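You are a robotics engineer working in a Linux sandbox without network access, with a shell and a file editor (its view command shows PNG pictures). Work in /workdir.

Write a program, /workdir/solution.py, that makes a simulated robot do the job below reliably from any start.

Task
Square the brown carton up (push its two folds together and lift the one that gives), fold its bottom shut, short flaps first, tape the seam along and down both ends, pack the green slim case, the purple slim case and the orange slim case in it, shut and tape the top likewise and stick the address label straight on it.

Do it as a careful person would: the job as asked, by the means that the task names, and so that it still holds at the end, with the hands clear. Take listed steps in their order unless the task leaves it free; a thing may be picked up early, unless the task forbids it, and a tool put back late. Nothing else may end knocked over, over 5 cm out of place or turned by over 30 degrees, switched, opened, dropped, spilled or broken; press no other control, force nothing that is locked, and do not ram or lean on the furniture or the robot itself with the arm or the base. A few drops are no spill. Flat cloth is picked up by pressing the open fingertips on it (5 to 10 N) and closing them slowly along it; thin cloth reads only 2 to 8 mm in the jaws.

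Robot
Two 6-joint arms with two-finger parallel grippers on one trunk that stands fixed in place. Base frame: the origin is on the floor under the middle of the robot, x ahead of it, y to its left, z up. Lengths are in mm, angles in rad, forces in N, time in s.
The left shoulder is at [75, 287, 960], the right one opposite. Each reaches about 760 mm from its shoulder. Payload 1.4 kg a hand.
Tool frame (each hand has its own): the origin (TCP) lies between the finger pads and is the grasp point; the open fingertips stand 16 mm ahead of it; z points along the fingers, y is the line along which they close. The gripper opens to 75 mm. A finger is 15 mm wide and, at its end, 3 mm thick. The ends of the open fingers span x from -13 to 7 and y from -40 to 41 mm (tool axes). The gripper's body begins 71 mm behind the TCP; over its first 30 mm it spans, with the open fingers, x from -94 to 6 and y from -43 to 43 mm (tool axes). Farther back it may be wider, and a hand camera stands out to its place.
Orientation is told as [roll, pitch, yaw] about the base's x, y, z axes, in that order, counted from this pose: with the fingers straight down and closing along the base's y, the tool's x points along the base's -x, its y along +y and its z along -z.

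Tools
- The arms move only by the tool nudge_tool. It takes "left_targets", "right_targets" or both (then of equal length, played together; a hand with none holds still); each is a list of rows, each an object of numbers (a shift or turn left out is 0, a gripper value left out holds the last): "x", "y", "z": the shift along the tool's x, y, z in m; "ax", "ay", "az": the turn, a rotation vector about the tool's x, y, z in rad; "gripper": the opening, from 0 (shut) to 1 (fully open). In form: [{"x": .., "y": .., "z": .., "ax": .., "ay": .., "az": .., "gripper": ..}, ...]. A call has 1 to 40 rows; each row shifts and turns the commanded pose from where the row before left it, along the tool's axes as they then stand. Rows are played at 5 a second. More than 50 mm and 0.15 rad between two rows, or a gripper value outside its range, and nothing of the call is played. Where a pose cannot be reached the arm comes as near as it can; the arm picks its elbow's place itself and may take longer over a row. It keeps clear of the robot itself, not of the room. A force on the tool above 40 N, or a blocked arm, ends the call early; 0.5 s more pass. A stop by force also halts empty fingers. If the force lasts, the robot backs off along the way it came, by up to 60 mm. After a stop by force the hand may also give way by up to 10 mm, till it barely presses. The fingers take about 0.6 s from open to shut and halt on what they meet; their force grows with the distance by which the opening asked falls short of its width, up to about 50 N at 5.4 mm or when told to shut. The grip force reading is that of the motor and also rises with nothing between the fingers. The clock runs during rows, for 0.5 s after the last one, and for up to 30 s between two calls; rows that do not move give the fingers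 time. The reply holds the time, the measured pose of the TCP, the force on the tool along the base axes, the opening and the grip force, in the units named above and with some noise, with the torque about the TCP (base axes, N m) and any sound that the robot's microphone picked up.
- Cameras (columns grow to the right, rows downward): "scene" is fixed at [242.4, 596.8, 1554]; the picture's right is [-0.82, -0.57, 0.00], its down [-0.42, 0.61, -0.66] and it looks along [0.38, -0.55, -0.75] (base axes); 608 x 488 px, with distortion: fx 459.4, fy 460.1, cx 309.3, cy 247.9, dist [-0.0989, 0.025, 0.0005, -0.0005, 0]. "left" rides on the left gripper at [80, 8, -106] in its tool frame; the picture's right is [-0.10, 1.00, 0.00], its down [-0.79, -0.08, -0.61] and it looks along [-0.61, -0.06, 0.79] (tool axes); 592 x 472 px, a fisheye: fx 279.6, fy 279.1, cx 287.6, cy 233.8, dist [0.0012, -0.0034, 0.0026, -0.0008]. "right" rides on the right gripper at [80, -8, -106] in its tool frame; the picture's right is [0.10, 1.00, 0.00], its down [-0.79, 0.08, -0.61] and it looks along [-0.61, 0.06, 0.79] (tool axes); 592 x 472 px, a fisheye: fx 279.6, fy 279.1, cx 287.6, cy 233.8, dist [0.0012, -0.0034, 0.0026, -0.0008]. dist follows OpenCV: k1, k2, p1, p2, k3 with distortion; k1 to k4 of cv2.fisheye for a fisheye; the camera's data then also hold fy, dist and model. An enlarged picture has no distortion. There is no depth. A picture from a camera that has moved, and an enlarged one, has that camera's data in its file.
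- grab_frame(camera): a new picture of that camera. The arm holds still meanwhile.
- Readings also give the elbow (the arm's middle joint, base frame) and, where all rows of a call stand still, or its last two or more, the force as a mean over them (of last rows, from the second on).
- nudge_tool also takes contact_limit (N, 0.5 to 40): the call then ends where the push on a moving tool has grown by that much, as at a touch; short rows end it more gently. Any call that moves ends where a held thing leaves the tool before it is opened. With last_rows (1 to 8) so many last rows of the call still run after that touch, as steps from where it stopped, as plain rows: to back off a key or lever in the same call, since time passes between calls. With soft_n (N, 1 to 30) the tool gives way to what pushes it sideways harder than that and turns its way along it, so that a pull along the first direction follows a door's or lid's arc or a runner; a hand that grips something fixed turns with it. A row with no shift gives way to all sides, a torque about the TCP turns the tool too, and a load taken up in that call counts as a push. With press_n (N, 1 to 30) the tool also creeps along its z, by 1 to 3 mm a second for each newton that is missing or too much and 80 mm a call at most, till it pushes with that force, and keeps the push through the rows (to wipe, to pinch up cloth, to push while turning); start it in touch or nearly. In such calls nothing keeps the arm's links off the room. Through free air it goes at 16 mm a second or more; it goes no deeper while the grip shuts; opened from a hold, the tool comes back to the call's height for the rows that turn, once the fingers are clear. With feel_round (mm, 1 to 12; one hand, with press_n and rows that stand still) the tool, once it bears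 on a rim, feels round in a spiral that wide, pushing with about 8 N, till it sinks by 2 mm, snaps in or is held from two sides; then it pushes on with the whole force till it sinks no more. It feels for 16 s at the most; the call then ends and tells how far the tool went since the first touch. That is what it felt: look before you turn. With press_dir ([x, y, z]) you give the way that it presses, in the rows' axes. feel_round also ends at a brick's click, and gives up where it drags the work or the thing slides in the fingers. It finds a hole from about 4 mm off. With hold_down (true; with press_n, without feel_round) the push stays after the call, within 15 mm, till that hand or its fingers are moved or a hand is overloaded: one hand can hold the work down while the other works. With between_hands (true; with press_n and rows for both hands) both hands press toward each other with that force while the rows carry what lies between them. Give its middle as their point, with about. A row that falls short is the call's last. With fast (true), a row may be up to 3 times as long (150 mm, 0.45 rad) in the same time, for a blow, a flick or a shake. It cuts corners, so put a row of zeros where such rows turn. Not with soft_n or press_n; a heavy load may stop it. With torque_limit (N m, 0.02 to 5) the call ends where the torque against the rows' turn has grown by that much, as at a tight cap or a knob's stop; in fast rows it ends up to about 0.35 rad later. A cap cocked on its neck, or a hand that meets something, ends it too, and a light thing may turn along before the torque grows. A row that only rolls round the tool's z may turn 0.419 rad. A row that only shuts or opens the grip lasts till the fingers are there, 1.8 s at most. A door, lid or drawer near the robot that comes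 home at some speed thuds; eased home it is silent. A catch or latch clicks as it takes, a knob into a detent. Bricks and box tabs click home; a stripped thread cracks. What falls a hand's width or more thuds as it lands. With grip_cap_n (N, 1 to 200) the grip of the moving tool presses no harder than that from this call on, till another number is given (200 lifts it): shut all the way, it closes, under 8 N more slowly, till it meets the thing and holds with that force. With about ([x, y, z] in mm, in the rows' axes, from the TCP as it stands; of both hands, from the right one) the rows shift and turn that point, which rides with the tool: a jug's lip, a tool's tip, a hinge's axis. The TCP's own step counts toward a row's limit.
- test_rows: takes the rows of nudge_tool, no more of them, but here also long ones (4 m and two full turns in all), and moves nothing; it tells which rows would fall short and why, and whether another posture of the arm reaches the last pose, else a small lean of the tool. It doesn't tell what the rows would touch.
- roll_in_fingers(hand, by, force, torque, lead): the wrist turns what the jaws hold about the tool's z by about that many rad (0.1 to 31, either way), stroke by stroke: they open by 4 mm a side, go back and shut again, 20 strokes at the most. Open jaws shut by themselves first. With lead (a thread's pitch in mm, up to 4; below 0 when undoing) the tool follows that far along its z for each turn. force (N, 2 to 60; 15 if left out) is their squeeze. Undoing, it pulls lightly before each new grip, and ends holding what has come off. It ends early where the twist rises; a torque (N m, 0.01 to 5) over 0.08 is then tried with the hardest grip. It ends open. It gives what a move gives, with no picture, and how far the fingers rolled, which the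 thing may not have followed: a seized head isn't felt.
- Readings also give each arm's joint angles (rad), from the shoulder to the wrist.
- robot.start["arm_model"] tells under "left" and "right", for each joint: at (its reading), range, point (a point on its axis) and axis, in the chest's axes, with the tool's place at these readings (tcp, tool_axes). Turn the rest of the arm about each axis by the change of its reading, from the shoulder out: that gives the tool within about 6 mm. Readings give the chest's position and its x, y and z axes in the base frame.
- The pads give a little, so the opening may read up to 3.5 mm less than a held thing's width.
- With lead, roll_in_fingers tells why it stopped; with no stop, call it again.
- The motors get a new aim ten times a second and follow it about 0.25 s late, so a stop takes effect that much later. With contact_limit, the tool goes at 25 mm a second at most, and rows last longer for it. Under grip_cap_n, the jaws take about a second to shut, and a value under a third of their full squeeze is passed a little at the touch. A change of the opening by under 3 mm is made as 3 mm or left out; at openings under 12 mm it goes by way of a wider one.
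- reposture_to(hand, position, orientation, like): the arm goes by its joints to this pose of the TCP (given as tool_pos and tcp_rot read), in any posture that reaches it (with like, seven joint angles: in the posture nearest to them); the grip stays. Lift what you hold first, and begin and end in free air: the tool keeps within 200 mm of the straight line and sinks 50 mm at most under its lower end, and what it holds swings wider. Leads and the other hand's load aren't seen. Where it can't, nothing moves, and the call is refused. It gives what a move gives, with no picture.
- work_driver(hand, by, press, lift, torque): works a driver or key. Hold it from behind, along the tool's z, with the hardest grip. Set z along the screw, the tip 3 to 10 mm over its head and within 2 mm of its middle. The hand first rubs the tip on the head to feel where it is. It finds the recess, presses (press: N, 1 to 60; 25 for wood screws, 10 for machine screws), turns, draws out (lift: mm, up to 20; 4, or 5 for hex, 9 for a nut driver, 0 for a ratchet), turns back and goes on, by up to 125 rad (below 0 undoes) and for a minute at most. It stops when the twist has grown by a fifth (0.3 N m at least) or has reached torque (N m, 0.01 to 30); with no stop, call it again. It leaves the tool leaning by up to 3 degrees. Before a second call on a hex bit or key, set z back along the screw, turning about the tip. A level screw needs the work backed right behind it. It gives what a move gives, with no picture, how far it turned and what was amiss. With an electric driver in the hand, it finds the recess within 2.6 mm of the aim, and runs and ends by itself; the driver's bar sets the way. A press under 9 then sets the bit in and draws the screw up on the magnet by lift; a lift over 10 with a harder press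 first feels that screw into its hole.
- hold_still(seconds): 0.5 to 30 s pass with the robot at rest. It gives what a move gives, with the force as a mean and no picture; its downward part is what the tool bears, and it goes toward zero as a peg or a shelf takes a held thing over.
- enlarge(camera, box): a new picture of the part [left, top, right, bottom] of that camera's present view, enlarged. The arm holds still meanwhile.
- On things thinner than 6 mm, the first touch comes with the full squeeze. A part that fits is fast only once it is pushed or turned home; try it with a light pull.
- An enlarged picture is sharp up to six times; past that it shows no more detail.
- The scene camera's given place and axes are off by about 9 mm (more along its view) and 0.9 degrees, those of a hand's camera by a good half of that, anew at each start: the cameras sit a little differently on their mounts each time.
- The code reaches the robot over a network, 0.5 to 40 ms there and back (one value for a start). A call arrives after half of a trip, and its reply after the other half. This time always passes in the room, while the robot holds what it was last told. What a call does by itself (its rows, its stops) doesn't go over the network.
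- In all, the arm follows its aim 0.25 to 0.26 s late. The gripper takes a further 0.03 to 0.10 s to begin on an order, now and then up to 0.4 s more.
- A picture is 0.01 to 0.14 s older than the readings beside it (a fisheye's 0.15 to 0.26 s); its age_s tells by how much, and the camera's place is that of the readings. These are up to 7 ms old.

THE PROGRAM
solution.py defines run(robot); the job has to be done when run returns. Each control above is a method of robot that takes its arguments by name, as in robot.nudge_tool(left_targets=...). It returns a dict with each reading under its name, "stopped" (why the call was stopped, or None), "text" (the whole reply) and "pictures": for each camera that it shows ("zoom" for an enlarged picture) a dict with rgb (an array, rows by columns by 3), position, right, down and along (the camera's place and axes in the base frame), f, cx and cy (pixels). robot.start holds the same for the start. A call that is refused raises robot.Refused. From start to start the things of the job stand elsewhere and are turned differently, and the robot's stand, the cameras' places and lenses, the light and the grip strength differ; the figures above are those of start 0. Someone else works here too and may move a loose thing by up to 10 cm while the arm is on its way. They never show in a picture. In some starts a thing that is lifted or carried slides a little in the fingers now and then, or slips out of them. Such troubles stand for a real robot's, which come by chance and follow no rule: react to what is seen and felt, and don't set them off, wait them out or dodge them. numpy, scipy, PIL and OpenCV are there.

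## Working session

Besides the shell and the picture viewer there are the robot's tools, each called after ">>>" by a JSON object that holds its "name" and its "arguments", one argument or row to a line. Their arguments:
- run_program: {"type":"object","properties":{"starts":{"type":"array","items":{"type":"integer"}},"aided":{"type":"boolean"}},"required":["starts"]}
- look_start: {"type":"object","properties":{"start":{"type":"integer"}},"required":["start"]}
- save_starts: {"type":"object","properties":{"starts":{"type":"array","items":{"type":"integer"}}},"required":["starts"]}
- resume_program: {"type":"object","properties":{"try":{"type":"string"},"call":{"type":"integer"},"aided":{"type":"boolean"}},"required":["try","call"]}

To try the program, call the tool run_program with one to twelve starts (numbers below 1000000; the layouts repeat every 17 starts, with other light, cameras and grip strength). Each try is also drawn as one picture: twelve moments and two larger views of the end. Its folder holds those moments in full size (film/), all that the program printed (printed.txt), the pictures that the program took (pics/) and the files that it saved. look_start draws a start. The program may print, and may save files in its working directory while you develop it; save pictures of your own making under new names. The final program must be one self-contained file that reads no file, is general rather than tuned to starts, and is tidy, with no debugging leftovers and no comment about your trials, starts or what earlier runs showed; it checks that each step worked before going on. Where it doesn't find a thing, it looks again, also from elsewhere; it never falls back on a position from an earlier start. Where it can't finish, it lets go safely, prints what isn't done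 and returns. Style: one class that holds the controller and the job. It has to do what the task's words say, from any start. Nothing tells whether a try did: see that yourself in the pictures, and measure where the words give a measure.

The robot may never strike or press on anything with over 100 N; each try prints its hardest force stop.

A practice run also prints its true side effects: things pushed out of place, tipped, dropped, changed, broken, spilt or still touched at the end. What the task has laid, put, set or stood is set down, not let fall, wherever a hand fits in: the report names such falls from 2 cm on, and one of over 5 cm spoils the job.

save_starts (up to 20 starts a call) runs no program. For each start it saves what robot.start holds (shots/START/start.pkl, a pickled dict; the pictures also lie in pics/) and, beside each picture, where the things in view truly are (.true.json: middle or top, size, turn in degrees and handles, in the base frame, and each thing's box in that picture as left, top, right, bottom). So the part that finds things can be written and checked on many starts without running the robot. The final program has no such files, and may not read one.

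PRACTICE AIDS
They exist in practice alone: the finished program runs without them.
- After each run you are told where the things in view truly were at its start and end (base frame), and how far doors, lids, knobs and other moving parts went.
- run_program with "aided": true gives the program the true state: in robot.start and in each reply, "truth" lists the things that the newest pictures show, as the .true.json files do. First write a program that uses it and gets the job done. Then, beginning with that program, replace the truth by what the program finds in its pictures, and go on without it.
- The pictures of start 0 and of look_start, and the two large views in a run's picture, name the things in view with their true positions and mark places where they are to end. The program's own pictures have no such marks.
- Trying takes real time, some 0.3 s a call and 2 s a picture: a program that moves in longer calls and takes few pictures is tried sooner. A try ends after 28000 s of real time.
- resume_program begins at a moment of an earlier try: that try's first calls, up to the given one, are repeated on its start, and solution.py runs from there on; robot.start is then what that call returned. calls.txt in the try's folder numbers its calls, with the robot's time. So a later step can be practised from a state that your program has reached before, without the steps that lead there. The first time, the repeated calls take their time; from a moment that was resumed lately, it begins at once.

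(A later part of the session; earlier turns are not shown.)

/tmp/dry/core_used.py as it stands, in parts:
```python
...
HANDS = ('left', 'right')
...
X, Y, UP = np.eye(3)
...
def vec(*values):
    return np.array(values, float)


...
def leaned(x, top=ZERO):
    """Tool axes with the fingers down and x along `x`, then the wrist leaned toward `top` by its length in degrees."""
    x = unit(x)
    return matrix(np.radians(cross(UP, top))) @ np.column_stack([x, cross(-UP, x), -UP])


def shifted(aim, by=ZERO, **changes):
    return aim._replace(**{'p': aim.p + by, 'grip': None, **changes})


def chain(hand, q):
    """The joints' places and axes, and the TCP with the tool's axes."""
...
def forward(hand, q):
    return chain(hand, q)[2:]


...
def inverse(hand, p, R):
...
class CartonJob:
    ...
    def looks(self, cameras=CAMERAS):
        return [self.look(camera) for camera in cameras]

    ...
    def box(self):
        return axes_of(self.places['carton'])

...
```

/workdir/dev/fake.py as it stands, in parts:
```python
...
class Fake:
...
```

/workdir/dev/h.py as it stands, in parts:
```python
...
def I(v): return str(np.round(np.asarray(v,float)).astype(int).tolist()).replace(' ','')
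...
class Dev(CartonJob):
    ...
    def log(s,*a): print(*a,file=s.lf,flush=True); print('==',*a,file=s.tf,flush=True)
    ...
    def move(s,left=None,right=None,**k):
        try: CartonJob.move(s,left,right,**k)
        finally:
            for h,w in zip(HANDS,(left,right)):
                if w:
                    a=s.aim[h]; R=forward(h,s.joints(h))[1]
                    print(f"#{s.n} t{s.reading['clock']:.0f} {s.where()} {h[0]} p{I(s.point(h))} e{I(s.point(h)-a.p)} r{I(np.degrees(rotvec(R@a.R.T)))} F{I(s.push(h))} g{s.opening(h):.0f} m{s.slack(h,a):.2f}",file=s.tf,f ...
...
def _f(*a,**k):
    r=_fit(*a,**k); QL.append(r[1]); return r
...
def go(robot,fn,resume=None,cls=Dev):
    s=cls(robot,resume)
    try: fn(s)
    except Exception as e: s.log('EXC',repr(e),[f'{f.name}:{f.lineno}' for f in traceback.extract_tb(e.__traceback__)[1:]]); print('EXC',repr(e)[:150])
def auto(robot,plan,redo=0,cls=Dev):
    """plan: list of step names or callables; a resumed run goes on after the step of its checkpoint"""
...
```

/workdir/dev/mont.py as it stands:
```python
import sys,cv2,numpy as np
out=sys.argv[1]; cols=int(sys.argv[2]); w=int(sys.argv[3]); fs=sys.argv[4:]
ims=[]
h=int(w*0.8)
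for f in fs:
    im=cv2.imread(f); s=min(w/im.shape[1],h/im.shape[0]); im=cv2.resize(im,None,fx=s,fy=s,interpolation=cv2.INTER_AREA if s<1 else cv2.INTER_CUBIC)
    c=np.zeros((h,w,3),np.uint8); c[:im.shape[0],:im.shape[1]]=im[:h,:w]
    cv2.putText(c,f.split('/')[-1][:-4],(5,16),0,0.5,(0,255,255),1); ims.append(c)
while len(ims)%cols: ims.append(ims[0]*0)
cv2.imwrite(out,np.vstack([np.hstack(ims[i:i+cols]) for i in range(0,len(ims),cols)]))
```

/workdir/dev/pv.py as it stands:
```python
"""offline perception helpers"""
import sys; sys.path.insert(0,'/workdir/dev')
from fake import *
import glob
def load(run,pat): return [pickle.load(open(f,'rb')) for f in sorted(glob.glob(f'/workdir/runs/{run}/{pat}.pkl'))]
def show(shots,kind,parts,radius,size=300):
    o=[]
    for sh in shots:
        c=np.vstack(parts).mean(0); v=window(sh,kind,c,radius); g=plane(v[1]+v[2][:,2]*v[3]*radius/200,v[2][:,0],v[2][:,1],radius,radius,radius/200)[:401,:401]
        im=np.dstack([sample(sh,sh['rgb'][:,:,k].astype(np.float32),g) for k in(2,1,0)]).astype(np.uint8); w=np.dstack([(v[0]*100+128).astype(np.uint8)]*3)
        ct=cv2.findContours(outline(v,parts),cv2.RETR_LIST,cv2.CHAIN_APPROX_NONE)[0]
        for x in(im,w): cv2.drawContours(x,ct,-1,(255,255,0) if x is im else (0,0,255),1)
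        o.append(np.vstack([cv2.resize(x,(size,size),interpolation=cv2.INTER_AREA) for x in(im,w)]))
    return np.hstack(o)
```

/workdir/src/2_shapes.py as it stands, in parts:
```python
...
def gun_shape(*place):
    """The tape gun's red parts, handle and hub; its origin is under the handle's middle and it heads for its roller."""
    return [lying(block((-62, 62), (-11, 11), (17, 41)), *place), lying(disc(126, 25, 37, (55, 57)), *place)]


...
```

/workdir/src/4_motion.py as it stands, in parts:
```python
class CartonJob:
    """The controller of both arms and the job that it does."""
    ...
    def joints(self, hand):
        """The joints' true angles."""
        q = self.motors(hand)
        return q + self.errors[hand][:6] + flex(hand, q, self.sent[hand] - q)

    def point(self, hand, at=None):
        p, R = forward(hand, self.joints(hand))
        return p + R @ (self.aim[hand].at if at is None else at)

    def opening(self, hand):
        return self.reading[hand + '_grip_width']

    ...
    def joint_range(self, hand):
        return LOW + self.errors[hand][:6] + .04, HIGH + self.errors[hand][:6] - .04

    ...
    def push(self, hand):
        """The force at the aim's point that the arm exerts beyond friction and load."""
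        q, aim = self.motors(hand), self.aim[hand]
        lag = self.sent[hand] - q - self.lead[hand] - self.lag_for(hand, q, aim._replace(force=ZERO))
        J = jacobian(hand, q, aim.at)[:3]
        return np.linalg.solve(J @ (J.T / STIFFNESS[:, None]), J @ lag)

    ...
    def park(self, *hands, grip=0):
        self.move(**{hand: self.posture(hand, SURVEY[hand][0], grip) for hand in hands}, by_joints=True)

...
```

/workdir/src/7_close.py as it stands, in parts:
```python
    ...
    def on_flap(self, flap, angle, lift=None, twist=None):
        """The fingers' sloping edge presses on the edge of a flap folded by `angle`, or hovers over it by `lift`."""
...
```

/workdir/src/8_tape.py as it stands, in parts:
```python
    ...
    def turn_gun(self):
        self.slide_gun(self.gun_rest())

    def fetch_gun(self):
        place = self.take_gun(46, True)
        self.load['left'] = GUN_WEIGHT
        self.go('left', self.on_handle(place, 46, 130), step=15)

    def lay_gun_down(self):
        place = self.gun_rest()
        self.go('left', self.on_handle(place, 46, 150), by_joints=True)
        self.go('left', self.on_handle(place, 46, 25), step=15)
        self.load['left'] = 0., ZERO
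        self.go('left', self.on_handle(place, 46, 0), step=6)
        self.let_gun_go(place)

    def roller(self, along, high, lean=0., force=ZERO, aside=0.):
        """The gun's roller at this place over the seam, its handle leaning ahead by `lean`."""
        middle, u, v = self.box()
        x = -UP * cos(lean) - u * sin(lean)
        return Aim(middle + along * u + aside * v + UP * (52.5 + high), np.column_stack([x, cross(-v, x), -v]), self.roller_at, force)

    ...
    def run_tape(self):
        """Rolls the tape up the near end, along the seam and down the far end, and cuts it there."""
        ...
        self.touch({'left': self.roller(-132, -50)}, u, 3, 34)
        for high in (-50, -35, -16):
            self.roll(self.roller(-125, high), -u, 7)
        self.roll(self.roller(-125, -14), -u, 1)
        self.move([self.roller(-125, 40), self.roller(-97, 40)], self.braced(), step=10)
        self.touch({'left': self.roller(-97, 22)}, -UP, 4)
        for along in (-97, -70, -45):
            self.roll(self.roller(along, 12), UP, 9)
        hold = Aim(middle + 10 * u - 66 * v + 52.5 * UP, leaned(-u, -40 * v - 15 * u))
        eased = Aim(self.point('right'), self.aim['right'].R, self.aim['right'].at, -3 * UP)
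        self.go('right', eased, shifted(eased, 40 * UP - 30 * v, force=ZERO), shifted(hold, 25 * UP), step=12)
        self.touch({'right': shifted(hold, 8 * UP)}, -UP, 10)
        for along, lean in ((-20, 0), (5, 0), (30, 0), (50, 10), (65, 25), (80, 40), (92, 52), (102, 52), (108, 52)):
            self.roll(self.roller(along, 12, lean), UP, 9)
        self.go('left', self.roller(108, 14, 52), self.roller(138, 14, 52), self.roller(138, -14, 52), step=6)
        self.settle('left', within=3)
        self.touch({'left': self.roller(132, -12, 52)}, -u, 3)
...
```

```bash
cd /workdir && cat >> dev/h.py <<'EOF'
def _ro(s,aim,n,f,_f=CartonJob.roll):
    k=len(s.sounds); _f(s,aim,n,f); c,u,v=s.box(); B=np.c_[u,v,UP]
    print('    roll',I((s.point('left')-c-52.5*UP)@B),I(s.push('left')@B),I((s.point('right')-c-52.5*UP)@B),[x[7:] for x in s.sounds[k:]],file=s.tf)
Dev.roll=_ro
def inhand(s):
    if not s.truth: return
    s.looks(('scene','left')); t=s.fresh.get('red tape gun')
    if t:
        p,R=forward('left',s.joints('left')); s.log('gun centre',I((vec(*t['centre'])-p)@R),'(45,-16,0) handle',[I((vec(*h)-p)@R) for h in t.get('handles',[])],'(-46,0,0) w',s.opening('left'))
EOF
cat > solution.py <<'EOF'
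import sys; sys.path.insert(0,'/workdir/dev')
from h import *
def see(s): s.looks()
def run(robot): auto(robot,['calibrate','take_stock','drag_flat','square','stand_up','carry','turn_gun','shut_flaps','fetch_gun',inhand,'run_tape',inhand,'lay_gun_down',see])
EOF
cat > /tmp/t.py <<'EOF'
from fake import *
class D(Dev):
    def follow(s,shape,guess,*a,**k): return guess
    def find(s,name,*a,**k): return s.places[name]
    def settle(s,*a,**k): pass
    def grip_flaps(s,*a): pass
    def require(s,*a): pass
    def touch(s,aims,way,force,search=24): s.move(**{h:shifted(a,way*8) for h,a in aims.items()})
def low(): return [(l.split()[2].split('<')[0],l.split()[3],l.split()[-1]) for l in open('trace.txt') if l.startswith('#') and float(l.split()[-1][1:])<.15]
if __name__=='__main__':
 for x,y in((395,48),(445,25)):
  for z in(136.5,52.3):
    s=D(Fake(4)); s.nopics=1; s.park(*HANDS); s.work=vec(x,y,35); s.places['carton']=vec(x+15,y-18,740+z,34,0,90,90,90,90); s.places['tape gun']=vec(400,480,740,12)
    s.turn_gun(); s.twists['left']=0; s.go('right',s.on_flap('left',90)); s.fetch_gun(); s.run_tape(); s.lay_gun_down(); print(x,z,low())
EOF
cp /tmp/t.py dev/dd.py; dev/py /tmp/t.py
```

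```text
395 136.5 [('run_tape:1180', 'r', 'm0.01'), ('roll:1158', 'l', 'm0.08'), ('roll:1158', 'l', 'm-0.12'), ('roll:1158', 'l', 'm-0.11'), ('roll:1158', 'l', 'm-0.00'), ('roll:1158', 'l', 'm0.13'), ('lift_off:875', 'r', 'm-0.25')]
395 52.3 [('roll:1158', 'l', 'm-0.15'), ('roll:1158', 'l', 'm-0.37'), ('roll:1158', 'l', 'm-0.37'), ('roll:1158', 'l', 'm-0.24'), ('roll:1158', 'l', 'm-0.05'), ('roll:1158', 'l', 'm0.13'), ('roll:1158', 'l', 'm-0.05'), ('roll:1158', 'l', 'm-0.30'), ('roll:1158', 'l', 'm0.07'), ('roll:1158', 'l', 'm-0.08'), ('roll:1158', 'l', 'm-0.03'), ('roll:1158', 'l', 'm0.09')]
445 136.5 [('r', 'p[465,17,856]', 'm-0.25'), ('roll:1158', 'r', 'm-0.25'), ('roll:1158', 'r', 'm-0.25'), ('roll:1158', 'r', 'm-0.25'), ('roll:1158', 'r', 'm-0.25'), ('run_tape:1174', 'r', 'm-0.25'), ('roll:1158', 'r', 'm-0.25'), ('roll:1158', 'r', 'm-0.25'), ('roll:1158', 'r', 'm-0.25'), ('run_tape:1180', 'r', 'm-0.25'), ('touch:8', 'r', 'm-0.25'), ('roll:1158', 'r', 'm-0.25'), ('roll:1158', 'r', 'm-0.25'), ('roll:1158', 'l', 'm0.13'), ('roll:1158', 'r', 'm-0.25'), ('roll:1158', 'l', 'm0.01'), ('roll:1158', 'r', 'm-0.25'), ('roll:1158', 'l', 'm0.04'), ('roll:1158', 'r', 'm-0.25'), ('roll:1158', 'r', 'm-0.25'), ('roll:1158', 'r', 'm-0.25'), ('roll:1158', 'l', 'm-0.09'), ('roll:1158', 'r', 'm-0.25'), ('roll:1158', 'l', 'm-0.25'), ('roll:1158', 'r', 'm-0.25'), ('roll:1158', 'r', 'm-0.25'), ('roll:1158', 'r', 'm-0.25'), ('roll:1158', 'r', 'm-0.25'), ('roll:1158', 'r', 'm-0.25'), ('roll:1158', 'r', 'm-0.25'), ('roll:1158', 'r', 'm-0.25'), ('roll:1158', 'r', 'm-0.25'), ('roll:1158', 'r', 'm-0.25'), ('run_tape:1191', 'r', 'm-0.25'), ('lift_off:875', 'r', 'm-0.25')]
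445 52.3 [('r', 'p[452,12,774]', 'm0.14'), ('roll:1158', 'r', 'm0.14'), ('roll:1158', 'r', 'm0.14'), ('roll:1158', 'r', 'm0.14'), ('roll:1158', 'r', 'm0.14'), ('run_tape:1174', 'r', 'm0.14'), ('roll:1158', 'r', 'm0.14'), ('roll:1158', 'r', 'm0.14'), ('roll:1158', 'r', 'm0.14'), ('run_tape:1180', 'r', 'm-0.25'), ('touch:8', 'r', 'm-0.25'), ('roll:1158', 'r', 'm-0.25'), ('roll:1158', 'l', 'm-0.02'), ('roll:1158', 'r', 'm-0.25'), ('roll:1158', 'l', 'm-0.19'), ('roll:1158', 'r', 'm-0.25'), ('roll:1158', 'l', 'm-0.19'), ('roll:1158', 'r', 'm-0.25'), ('roll:1158', 'l', 'm-0.05'), ('roll:1158', 'r', 'm-0.25'), ('roll:1158', 'r', 'm-0.25'), ('roll:1158', 'l', 'm-0.25'), ('roll:1158', 'r', 'm-0.25'), ('roll:1158', 'l', 'm-0.26'), ('roll:1158', 'r', 'm-0.25'), ('roll:1158', 'l', 'm-0.30'), ('roll:1158', 'r', 'm-0.25'), ('roll:1158', 'r', 'm-0.25'), ('roll:1158', 'r', 'm-0.25'), ('roll:1158', 'r', 'm-0.25'), ('roll:1158', 'r', 'm-0.25'), ('roll:1158', 'l', 'm0.06'), ('roll:1158', 'r', 'm-0.25'), ('roll:1158', 'l', 'm0.08'), ('roll:1158', 'r', 'm-0.25'), ('roll:1158', 'r', 'm-0.25'), ('roll:1158', 'r', 'm-0.25'), ('run_tape:1191', 'r', 'm-0.25'), ('lift_off:875', 'r', 'm-0.25')]
```

```bash
cd /workdir && cat > /tmp/t.py <<'EOF'
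from fake import *
s=Dev(Fake(4))
def m(h,a):
    q=inverse(h,a.p-a.R@a.at,a.R); lo,hi=s.joint_range(h); d=np.minimum(q-lo,hi-q); return '%3.0fj%d'%(100*d.min(),d.argmin()+1)
for x,y,psi in((410,30,34),(460,10,34),(410,30,40)):
  for z in(136.5,52.3):
    s.places['carton']=vec(x,y,740+z,psi,0,90,90,90,90); c,u,v=s.box()
    print(x,y,psi,z,*[m('left',s.roller(*a)) for a in((-160,10),(-150,-50),(-125,40),(0,12),(30,12),(50,12,10),(65,12,25),(80,12,40),(108,12,52),(138,14,52),(125,-65,52),(125,-65,30),(175,30,5))])
    print('     R',*[m('right',Aim(c+du*u-66*v+52.5*UP,leaned(-u,-a*v-b*u))) for du,a,b in((10,40,15),(10,40,30),(-10,40,25),(-10,30,30),(-30,40,25))])
EOF
dev/py /tmp/t.py
```

```text
410 30 34 136.5  72j3  52j3  82j3  77j3  81j3  84j5  68j5  56j5  48j5  45j5  46j5  55j5  63j5
     R  16j4  71j5  63j4  82j4  66j4
410 30 34 52.3  46j3  33j3  52j3  51j3  56j3  69j3  68j5  56j5  48j5  45j5  46j5  48j4  63j5
     R  48j4  71j5  72j5  90j5  72j5
460 10 34 136.5  84j3  66j3  94j3  94j3  99j5  85j5  71j5  60j5  52j5  45j3  50j5  59j5  66j5
     R -25j3  51j3  40j4  66j4  45j4
460 10 34 52.3  60j3  37j4  67j3  69j4  69j4  73j4  71j5  60j5  52j5  49j5  50j5  59j5  66j5
     R -25j3  69j5  69j4  87j5  70j5
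410 30 40 136.5  79j3  59j3  87j3  76j3  79j3  88j3  79j5  66j5  56j5  52j5  53j5  64j5  73j5
     R -25j3  59j4  44j4  69j4  48j4
410 30 40 52.3  54j3  36j4  59j3  51j3  54j3  63j3  67j4  63j4  56j5  52j5  43j4  42j4  73j5
     R  24j3  68j5  70j5  86j5  69j5
```

```bash
cd /workdir && sed -i 's/hold = Aim(middle + 10 \* u - 66 \* v + 52.5 \* UP, leaned(-u, -40 \* v - 15 \* u))/hold = Aim(middle + 10 * u - 66 * v + 52.5 * UP, leaned(-u, -40 * v - 26 * u))/' src/8_tape.py
```

```text
(no output)
```

>>> {"name": "resume_program", "arguments": {
  "try": "071_start4",
  "call": 148,
  "aided": true
}}

```text
start 4: the program ran to its end; ended at 414 s after 97 calls; force stops 0; side effects: parcel front bottom is still touched; parcel gun is still touched; parcel back bottom is still touched; picture: runs/073_start4/film.png
truly, at the start (base frame, mm): brown carton middle [435.0, 235.0, 742.0], turned -90.0 degrees; green slim case middle [317.0, -175.0, 759.0], turned -90.0 degrees; brown carton inside top [390.0, 235.0, 828.0], turned -90.0 degrees; purple slim case middle [401.0, -175.0, 759.0], turned -90.0 degrees; orange slim case middle [485.0, -175.0, 759.0], turned -90.0 degrees; address label middle [605.0, -180.0, 815.0], turned -90.0 degrees; brown carton right bottom flap middle [345.0, 40.0, 745.0], turned to -0.0 degrees (shut 90.0, open 0.0); brown carton back bottom flap middle [341.0, 65.0, 752.0], turned to 0.0 degrees (shut 90.0, open 0.0); brown carton back wall middle [435.0, 65.0, 752.0], turned to 178.0 degrees (shut 90.0, open 0.0); brown carton front bottom flap middle [341.0, 235.0, 742.0], turned to 0.0 degrees (shut 90.0, open 0.0); brown carton left bottom flap middle [345.0, 260.0, 749.0], turned to 0.0 degrees (shut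 90.0, open 0.0); brown carton back top flap middle [529.0, 65.0, 752.0], turned to 0.0 degrees (shut 90.0, open 0.0); brown carton left wall middle [435.0, 260.0, 749.0], turned to 2.0 degrees (shut 90.0, open 0.0); label feeder middle [631.0, -180.0, 777.0], turned -90.0 degrees; brown carton front top flap middle [529.0, 235.0, 742.0], turned to 0.0 degrees (shut 90.0, open 0.0); brown carton left top flap middle [525.0, 260.0, 749.0], turned to 0.0 degrees (shut 90.0, open 0.0)
truly, at the end (base frame, mm): brown carton middle [409.0, 83.0, 876.0], turned -148.0 degrees; green slim case middle [317.0, -175.0, 759.0], turned -90.0 degrees; purple slim case middle [406.0, -196.0, 759.0], turned -93.0 degrees; address label middle [605.0, -180.0, 815.0], turned -90.0 degrees; brown carton front bottom flap middle [432.0, 46.0, 926.0], turned to 90.0 degrees (shut 90.0, open 0.0); red tape gun middle [258.0, -68.0, 1104.0], turned -67.0 degrees; brown carton left bottom flap middle [512.0, 45.0, 921.0], turned to 89.7 degrees (shut 90.0, open 0.0); brown carton right bottom flap middle [397.0, -29.0, 921.0], turned to 89.7 degrees (shut 90.0, open 0.0); brown carton back bottom flap middle [478.0, -30.0, 932.0], turned to 79.7 degrees (shut 90.0, open 0.0); brown carton left wall middle [549.0, 69.0, 874.0], turned to 89.2 degrees (shut 90.0, open 0.0); brown carton right wall middle [360.0, -51.0, 874.0], turned to 89.2 degrees (shut 90.0, open 0.0); brown carton back wall middle [500.0, -65.0, 873.0], turned to 90.8 degrees (shut 90.0, open 0.0); brown carton front top flap middle [406.0, 87.0, 783.0], turned to -4.5 degrees (shut 90.0, open 0.0); brown carton left top flap middle [548.0, 70.0, 785.0], turned to 0.0 degrees (shut 90.0, open 0.0); label feeder middle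 [631.0, -180.0, 777.0], turned -90.0 degrees; leaflet middle [804.0, 150.0, 873.0], turned -90.0 degrees
truly, parts that move: brown carton right bottom flap turns from 90 (shut) to 0 (open) degrees: -0 at the start, -0 to 124.3 on the way, 89.7 at the end; brown carton back bottom flap turns from 90 (shut) to 0 (open) degrees: 0 at the start, -0.3 to 88.1 on the way, 79.7 at the end; brown carton back wall turns from 90 (shut) to 0 (open) degrees: 178 at the start, 90.1 to 178 on the way, 90.8 at the end; brown carton front bottom flap turns from 90 (shut) to 0 (open) degrees: 0 at the start, -0.7 to 90 on the way, 90 at the end; brown carton left bottom flap turns from 90 (shut) to 0 (open) degrees: 0 at the start, -0.2 to 121.4 on the way, 89.7 at the end; brown carton back top flap turns from 90 (shut) to 0 (open) degrees: 0 at the start, -1.8 to 4.1 on the way, 1.1 at the end; brown carton left wall turns from 90 (shut) to 0 (open) degrees: 2 at the start, 2 to 89.9 on the way, 89.2 at the end; brown carton front top flap turns from 90 (shut) to 0 (open) degrees: 0 at the start, -5.2 to 3.8 on the way, -4.5 at the end
EXC Refused('it found no way there; nothing moved')
```

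```bash
cd /workdir && dev/L; dev/T 073 148 | grep -v "^#.*\(park\|come_to\|roll\|fold\|shut_fl\)" | grep -v "^==\|heard"
```

```text
--- 073_start4
resumed ('071_start4', 148) 0.98
spot tape gun None q0.49
CK 177 turn_gun TRUE [404,48,876,34] B l1 r0 f0 b1 sq89 T l0 r1 f1 b0 t300
CK 223 shut_flaps TRUE [434,34,876,34] B l90 r90 f89 b80 sq90 T l0 r1 f-4 b1 t387
CK 240 fetch_gun TRUE [435,33,876,34] B l90 r90 f90 b80 sq90 T l0 r1 f-5 b1 t407
gun centre [39,-16,-6] (45,-16,0) handle ['[-55,1,-5]'] (-46,0,0) w 21.8
CK 242 inhand TRUE [435,33,876,34] B l90 r90 f90 b80 sq90 T l0 r1 f-5 b1 t407
 #244>> left hand out of reach, approached as far as the arm can: row 6 (row 6: the arm would meet the other arm; short by 8.0 mm and 0.0 rad)
 #244>> the right forearm leant on something, up to 17 N
EXC Refused('it found no way there; nothing moved') ['main:90', 'run_tape:1168', 'go:653', 'move:31', 'move:639', 'regain_command:647', 'call:24', 'call:508', 'call:67', '_answer:53']
spot tape gun [378,452,738,11] d[-4,-1,1] q0.03
#159 take_gun l p[395,457,797] e[-3,2,-1] r[0,1,0] F[0,0,0] g61 m0.68
#163 take_gun l p[396,456,762] e[-2,1,0] r[0,0,0] F[0,0,0] g61 m0.78
#164 take_gun l p[397,457,762] e[-1,1,0] r[0,0,0] F[0,0,0] g22 m0.78
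#165 slide_gun l p[399,361,761] e[-4,6,-3] r[0,1,0] F[0,-1,1] g22 m0.58
#167 let_gun_go l p[401,356,745] e[0,-2,-1] r[0,0,1] F[0,0,1] g60 m0.57
#168 let_gun_go l p[405,355,860] e[4,-2,4] r[0,0,1] F[0,0,-2] g60 m0.55
#173 retreat l p[240,366,995] e[1,1,-2] r[0,1,0] F[-1,0,2] g0 m0.39
#174 find l p[231,367,995] e[1,2,-2] r[0,1,0] F[-1,-1,2] g0 m0.43
#174 find r p[231,-363,1000] e[1,2,3] r[-1,-1,0] F[1,-1,-2] g0 m0.41
spot tape gun [404,341,735,102] d[-2,4,2] q0.52
follow standing [402,45,874,35,0,0,0,1,6] q0.94 l0.014 TRUE [404,48,876,34] B l1 r0 f0 b1 sq89 T l0 r1 f1 b0
    far 110 tw 0 TRUE [398,43,876,33] B l120 r0 f0 b1 sq88 T l0 r1 f1 b0
follow standing [410,47,874,32,0,62,0,-1,5] q0.97 l0.025 TRUE [412,46,876,31] B l73 r0 f0 b1 sq88 T l0 r1 f1 b0
    near 105 tw 0 TRUE [414,50,876,33] B l104 r121 f0 b1 sq90 T l0 r1 f2 b-0
follow standing [410,49,874,33,0,105,125,2,1] q0.97 l0.028 TRUE [414,50,876,33] B l104 r122 f0 b1 sq90 T l0 r1 f2 b-0
    right 44 tw -12 TRUE [414,53,876,33] B l108 r124 f0 b32 sq90 T l0 r1 f4 b-2
    right 88 tw -12 TRUE [418,44,876,33] B l91 r90 f0 b88 sq89 T l0 r1 f-0 b4
follow standing [415,47,874,34,0,86,88,-1,46] q0.96 l0.015 TRUE [418,47,876,33] B l86 r88 f0 b44 sq89 T l0 r1 f0 b1
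    left 90 tw 0 TRUE [434,34,876,34] B l90 r90 f89 b80 sq90 T l0 r1 f-4 b1
follow standing [430,37,874,33,0,90,90,90,86] q0.93 l0.007 TRUE [434,34,876,34] B l90 r90 f89 b80 sq90 T l0 r1 f-4 b1
spot tape gun [403,342,741,102] d[-4,6,2] q0.85
spot tape gun [402,343,744,101] d[-5,7,1] q0.82
#231 take_gun l p[391,392,797] e[-2,4,0] r[0,1,0] F[0,-1,0] g60 m0.49
#236 take_gun l p[389,389,760] e[-4,1,-2] r[0,1,0] F[0,0,1] g60 m0.49
#239 take_gun l p[393,388,763] e[0,0,0] r[0,0,0] F[0,0,0] g22 m0.49
#240 fetch_gun l p[394,388,890] e[1,0,-2] r[-1,1,1] F[0,0,1] g22 m0.49
#243 run_tape l p[257,28,1011] e[2,-1,15] r[-3,0,0] F[3,-3,-4] g22 m0.76
#244 run_tape l p[303,-51,951] e[-1,-5,74] r[-4,-1,2] F[29,-34,-31] g22 m0.50
```

```bash
cd /workdir && ls runs/073_start4/film/ && cat > dev/F <<'EOF'
#!/bin/bash
# montage of film frames: F run i j k...
r=$(ls -d /workdir/runs/$1* | head -1); shift; fs=(); a=($r/film/*.png); for i in "$@"; do fs+=("${a[$i]}"); done
python3 /workdir/dev/mont.py /workdir/dev/a.png ${C:-3} ${W:-500} "${fs[@]}"
EOF
chmod +x dev/F; dev/F 073 10 11 12; cat > /tmp/t.py <<'EOF'
from pv import *
d=pickle.load(open('/workdir/runs/073_start4/ck242.pk','rb')); s=Dev(Fake(4)); s.__dict__.update(d)
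P=chain('right',s.joints('right'))[0]; print(P)
for a in((-160,10),(-150,-50)):
    A=s.roller(*a); q=inverse('left',A.p-A.R@A.at,A.R); c=chain('left',q); print(c[0][2:5],c[2])
EOF
dev/py /tmp/t.py
```

```text
00_236s.png
01_267s.png
02_267s.png
03_273s.png
04_297s.png
05_302s.png
06_349s.png
07_361s.png
08_375s.png
09_387s.png
10_392s.png
11_414s.png
[[  60.  -300.   960. ]
 [  76.9 -289.2  960. ]
 [ 265.1 -169.1 1100.8]
 [ 476.4  -34.1 1127.7]
 [ 478.1  -33.  1053.7]
 [ 478.1  -33.  1053.7]]
[[  31.2  357.3 1210.2]
 [ 142.8  135.2 1167. ]
 [ 176.    69.1 1167. ]] [ 267.1  -70.  1123. ]
[[  38.8  338.5 1216.1]
 [ 148.6  139.4 1107. ]
 [ 184.3   74.6 1107. ]] [ 275.5  -64.5 1063. ][ WARN:0@0.034] global loadsave.cpp:275 findDecoder imread_(''): can't open/read file: check file path/integrity
Traceback (most recent call last):
  File "/workdir/dev/mont.py", line 6, in <module>
    im=cv2.imread(f); s=min(w/im.shape[1],h/im.shape[0]); im=cv2.resize(im,None,fx=s,fy=s,interpolation=cv2.INTER_AREA if s<1 else cv2.INTER_CUBIC)
                              ^^^^^^^^
AttributeError: 'NoneType' object has no attribute 'shape'
```

View /workdir/dev/a.png

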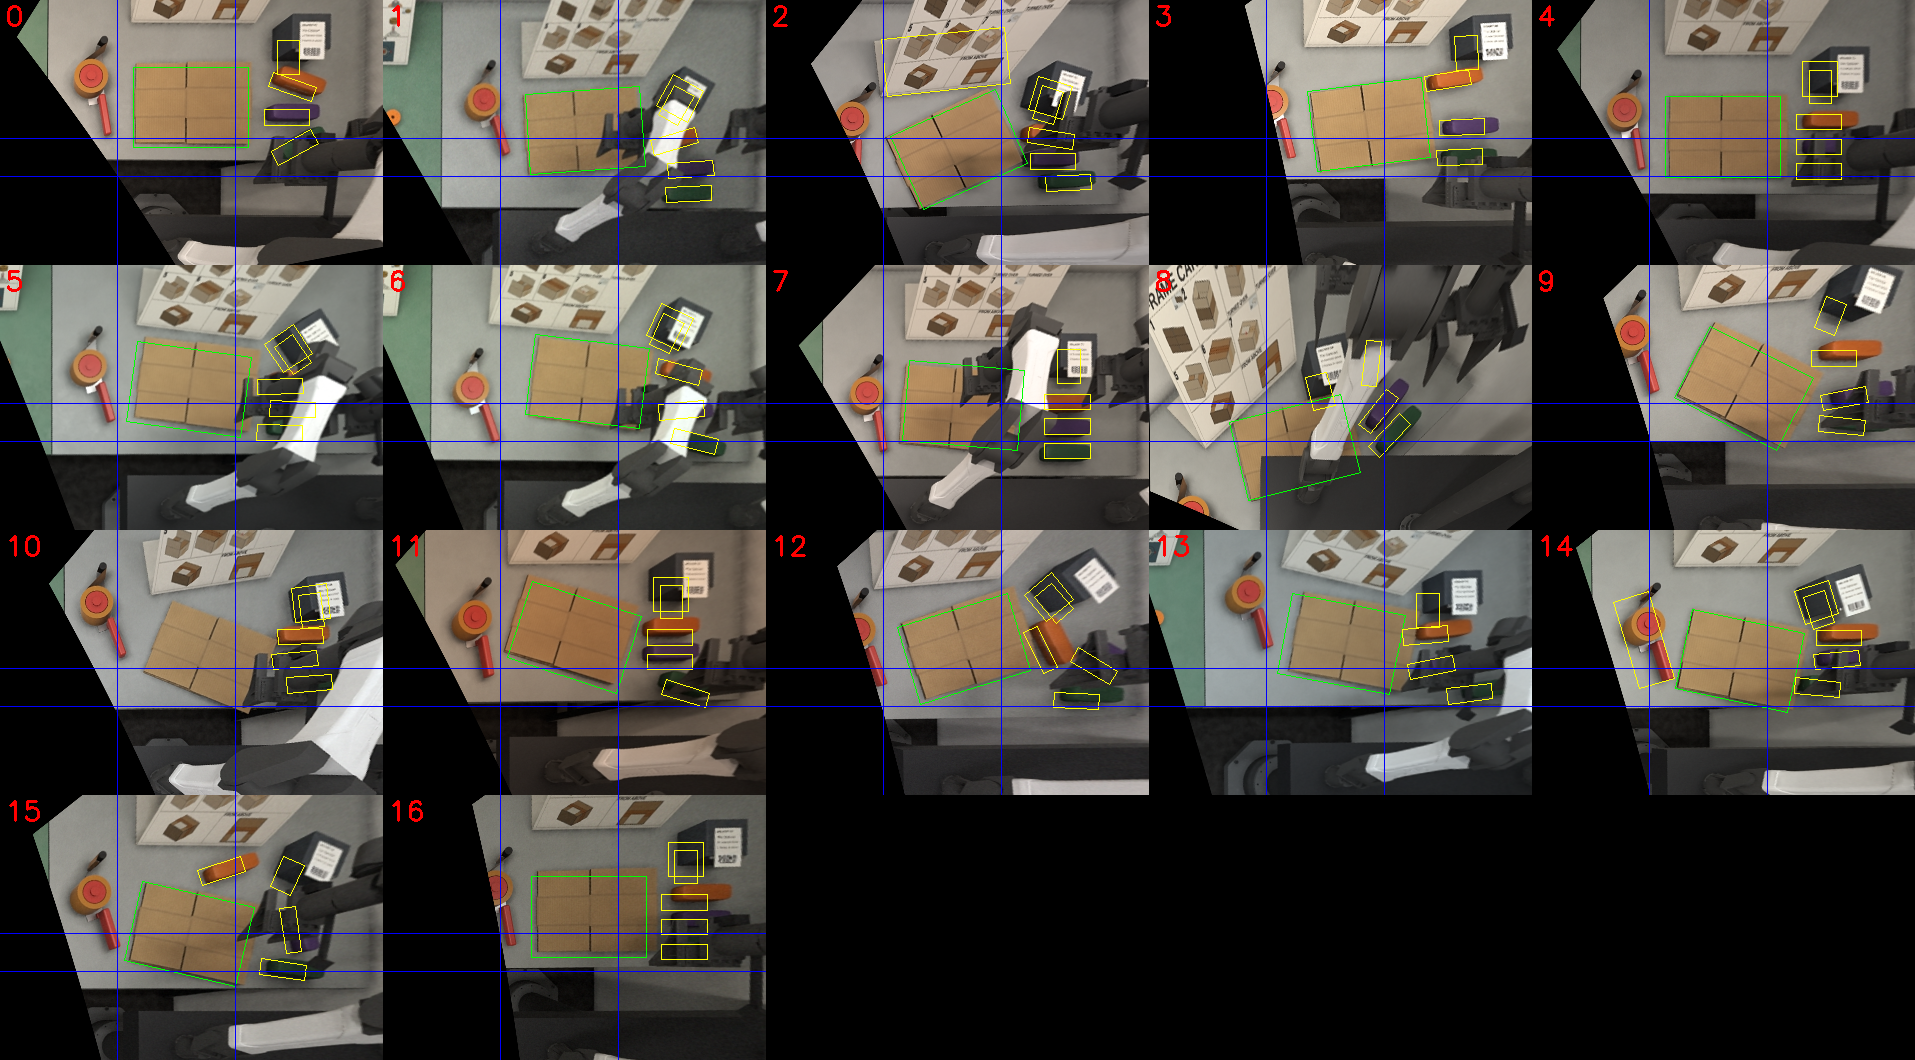

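```bash
cd /workdir
cat > /tmp/t.py <<'EOF'
from pv import *
S=load('073_start4','p17[012]_*'); s=Dev(Fake(4)); s.table=738
p=vec(404,341,738,101); a=show(S,'red',gun_shape(*p),190,330); print([fit([x],'red',gun_shape,p,(6,6,0,3),190) for x in S])
cv2.imwrite('/workdir/dev/a.png',a)
EOF
dev/py /tmp/t.py
```

```text
[(array([402.7, 340.2, 738. , 100.6]), np.float32(0.91270834)), (array([392.8, 339.9, 738. ,  94.2]), np.float32(-0.5487787)), (array([403.2, 341. , 738. , 101.8]), np.float32(0.9067316))]
```

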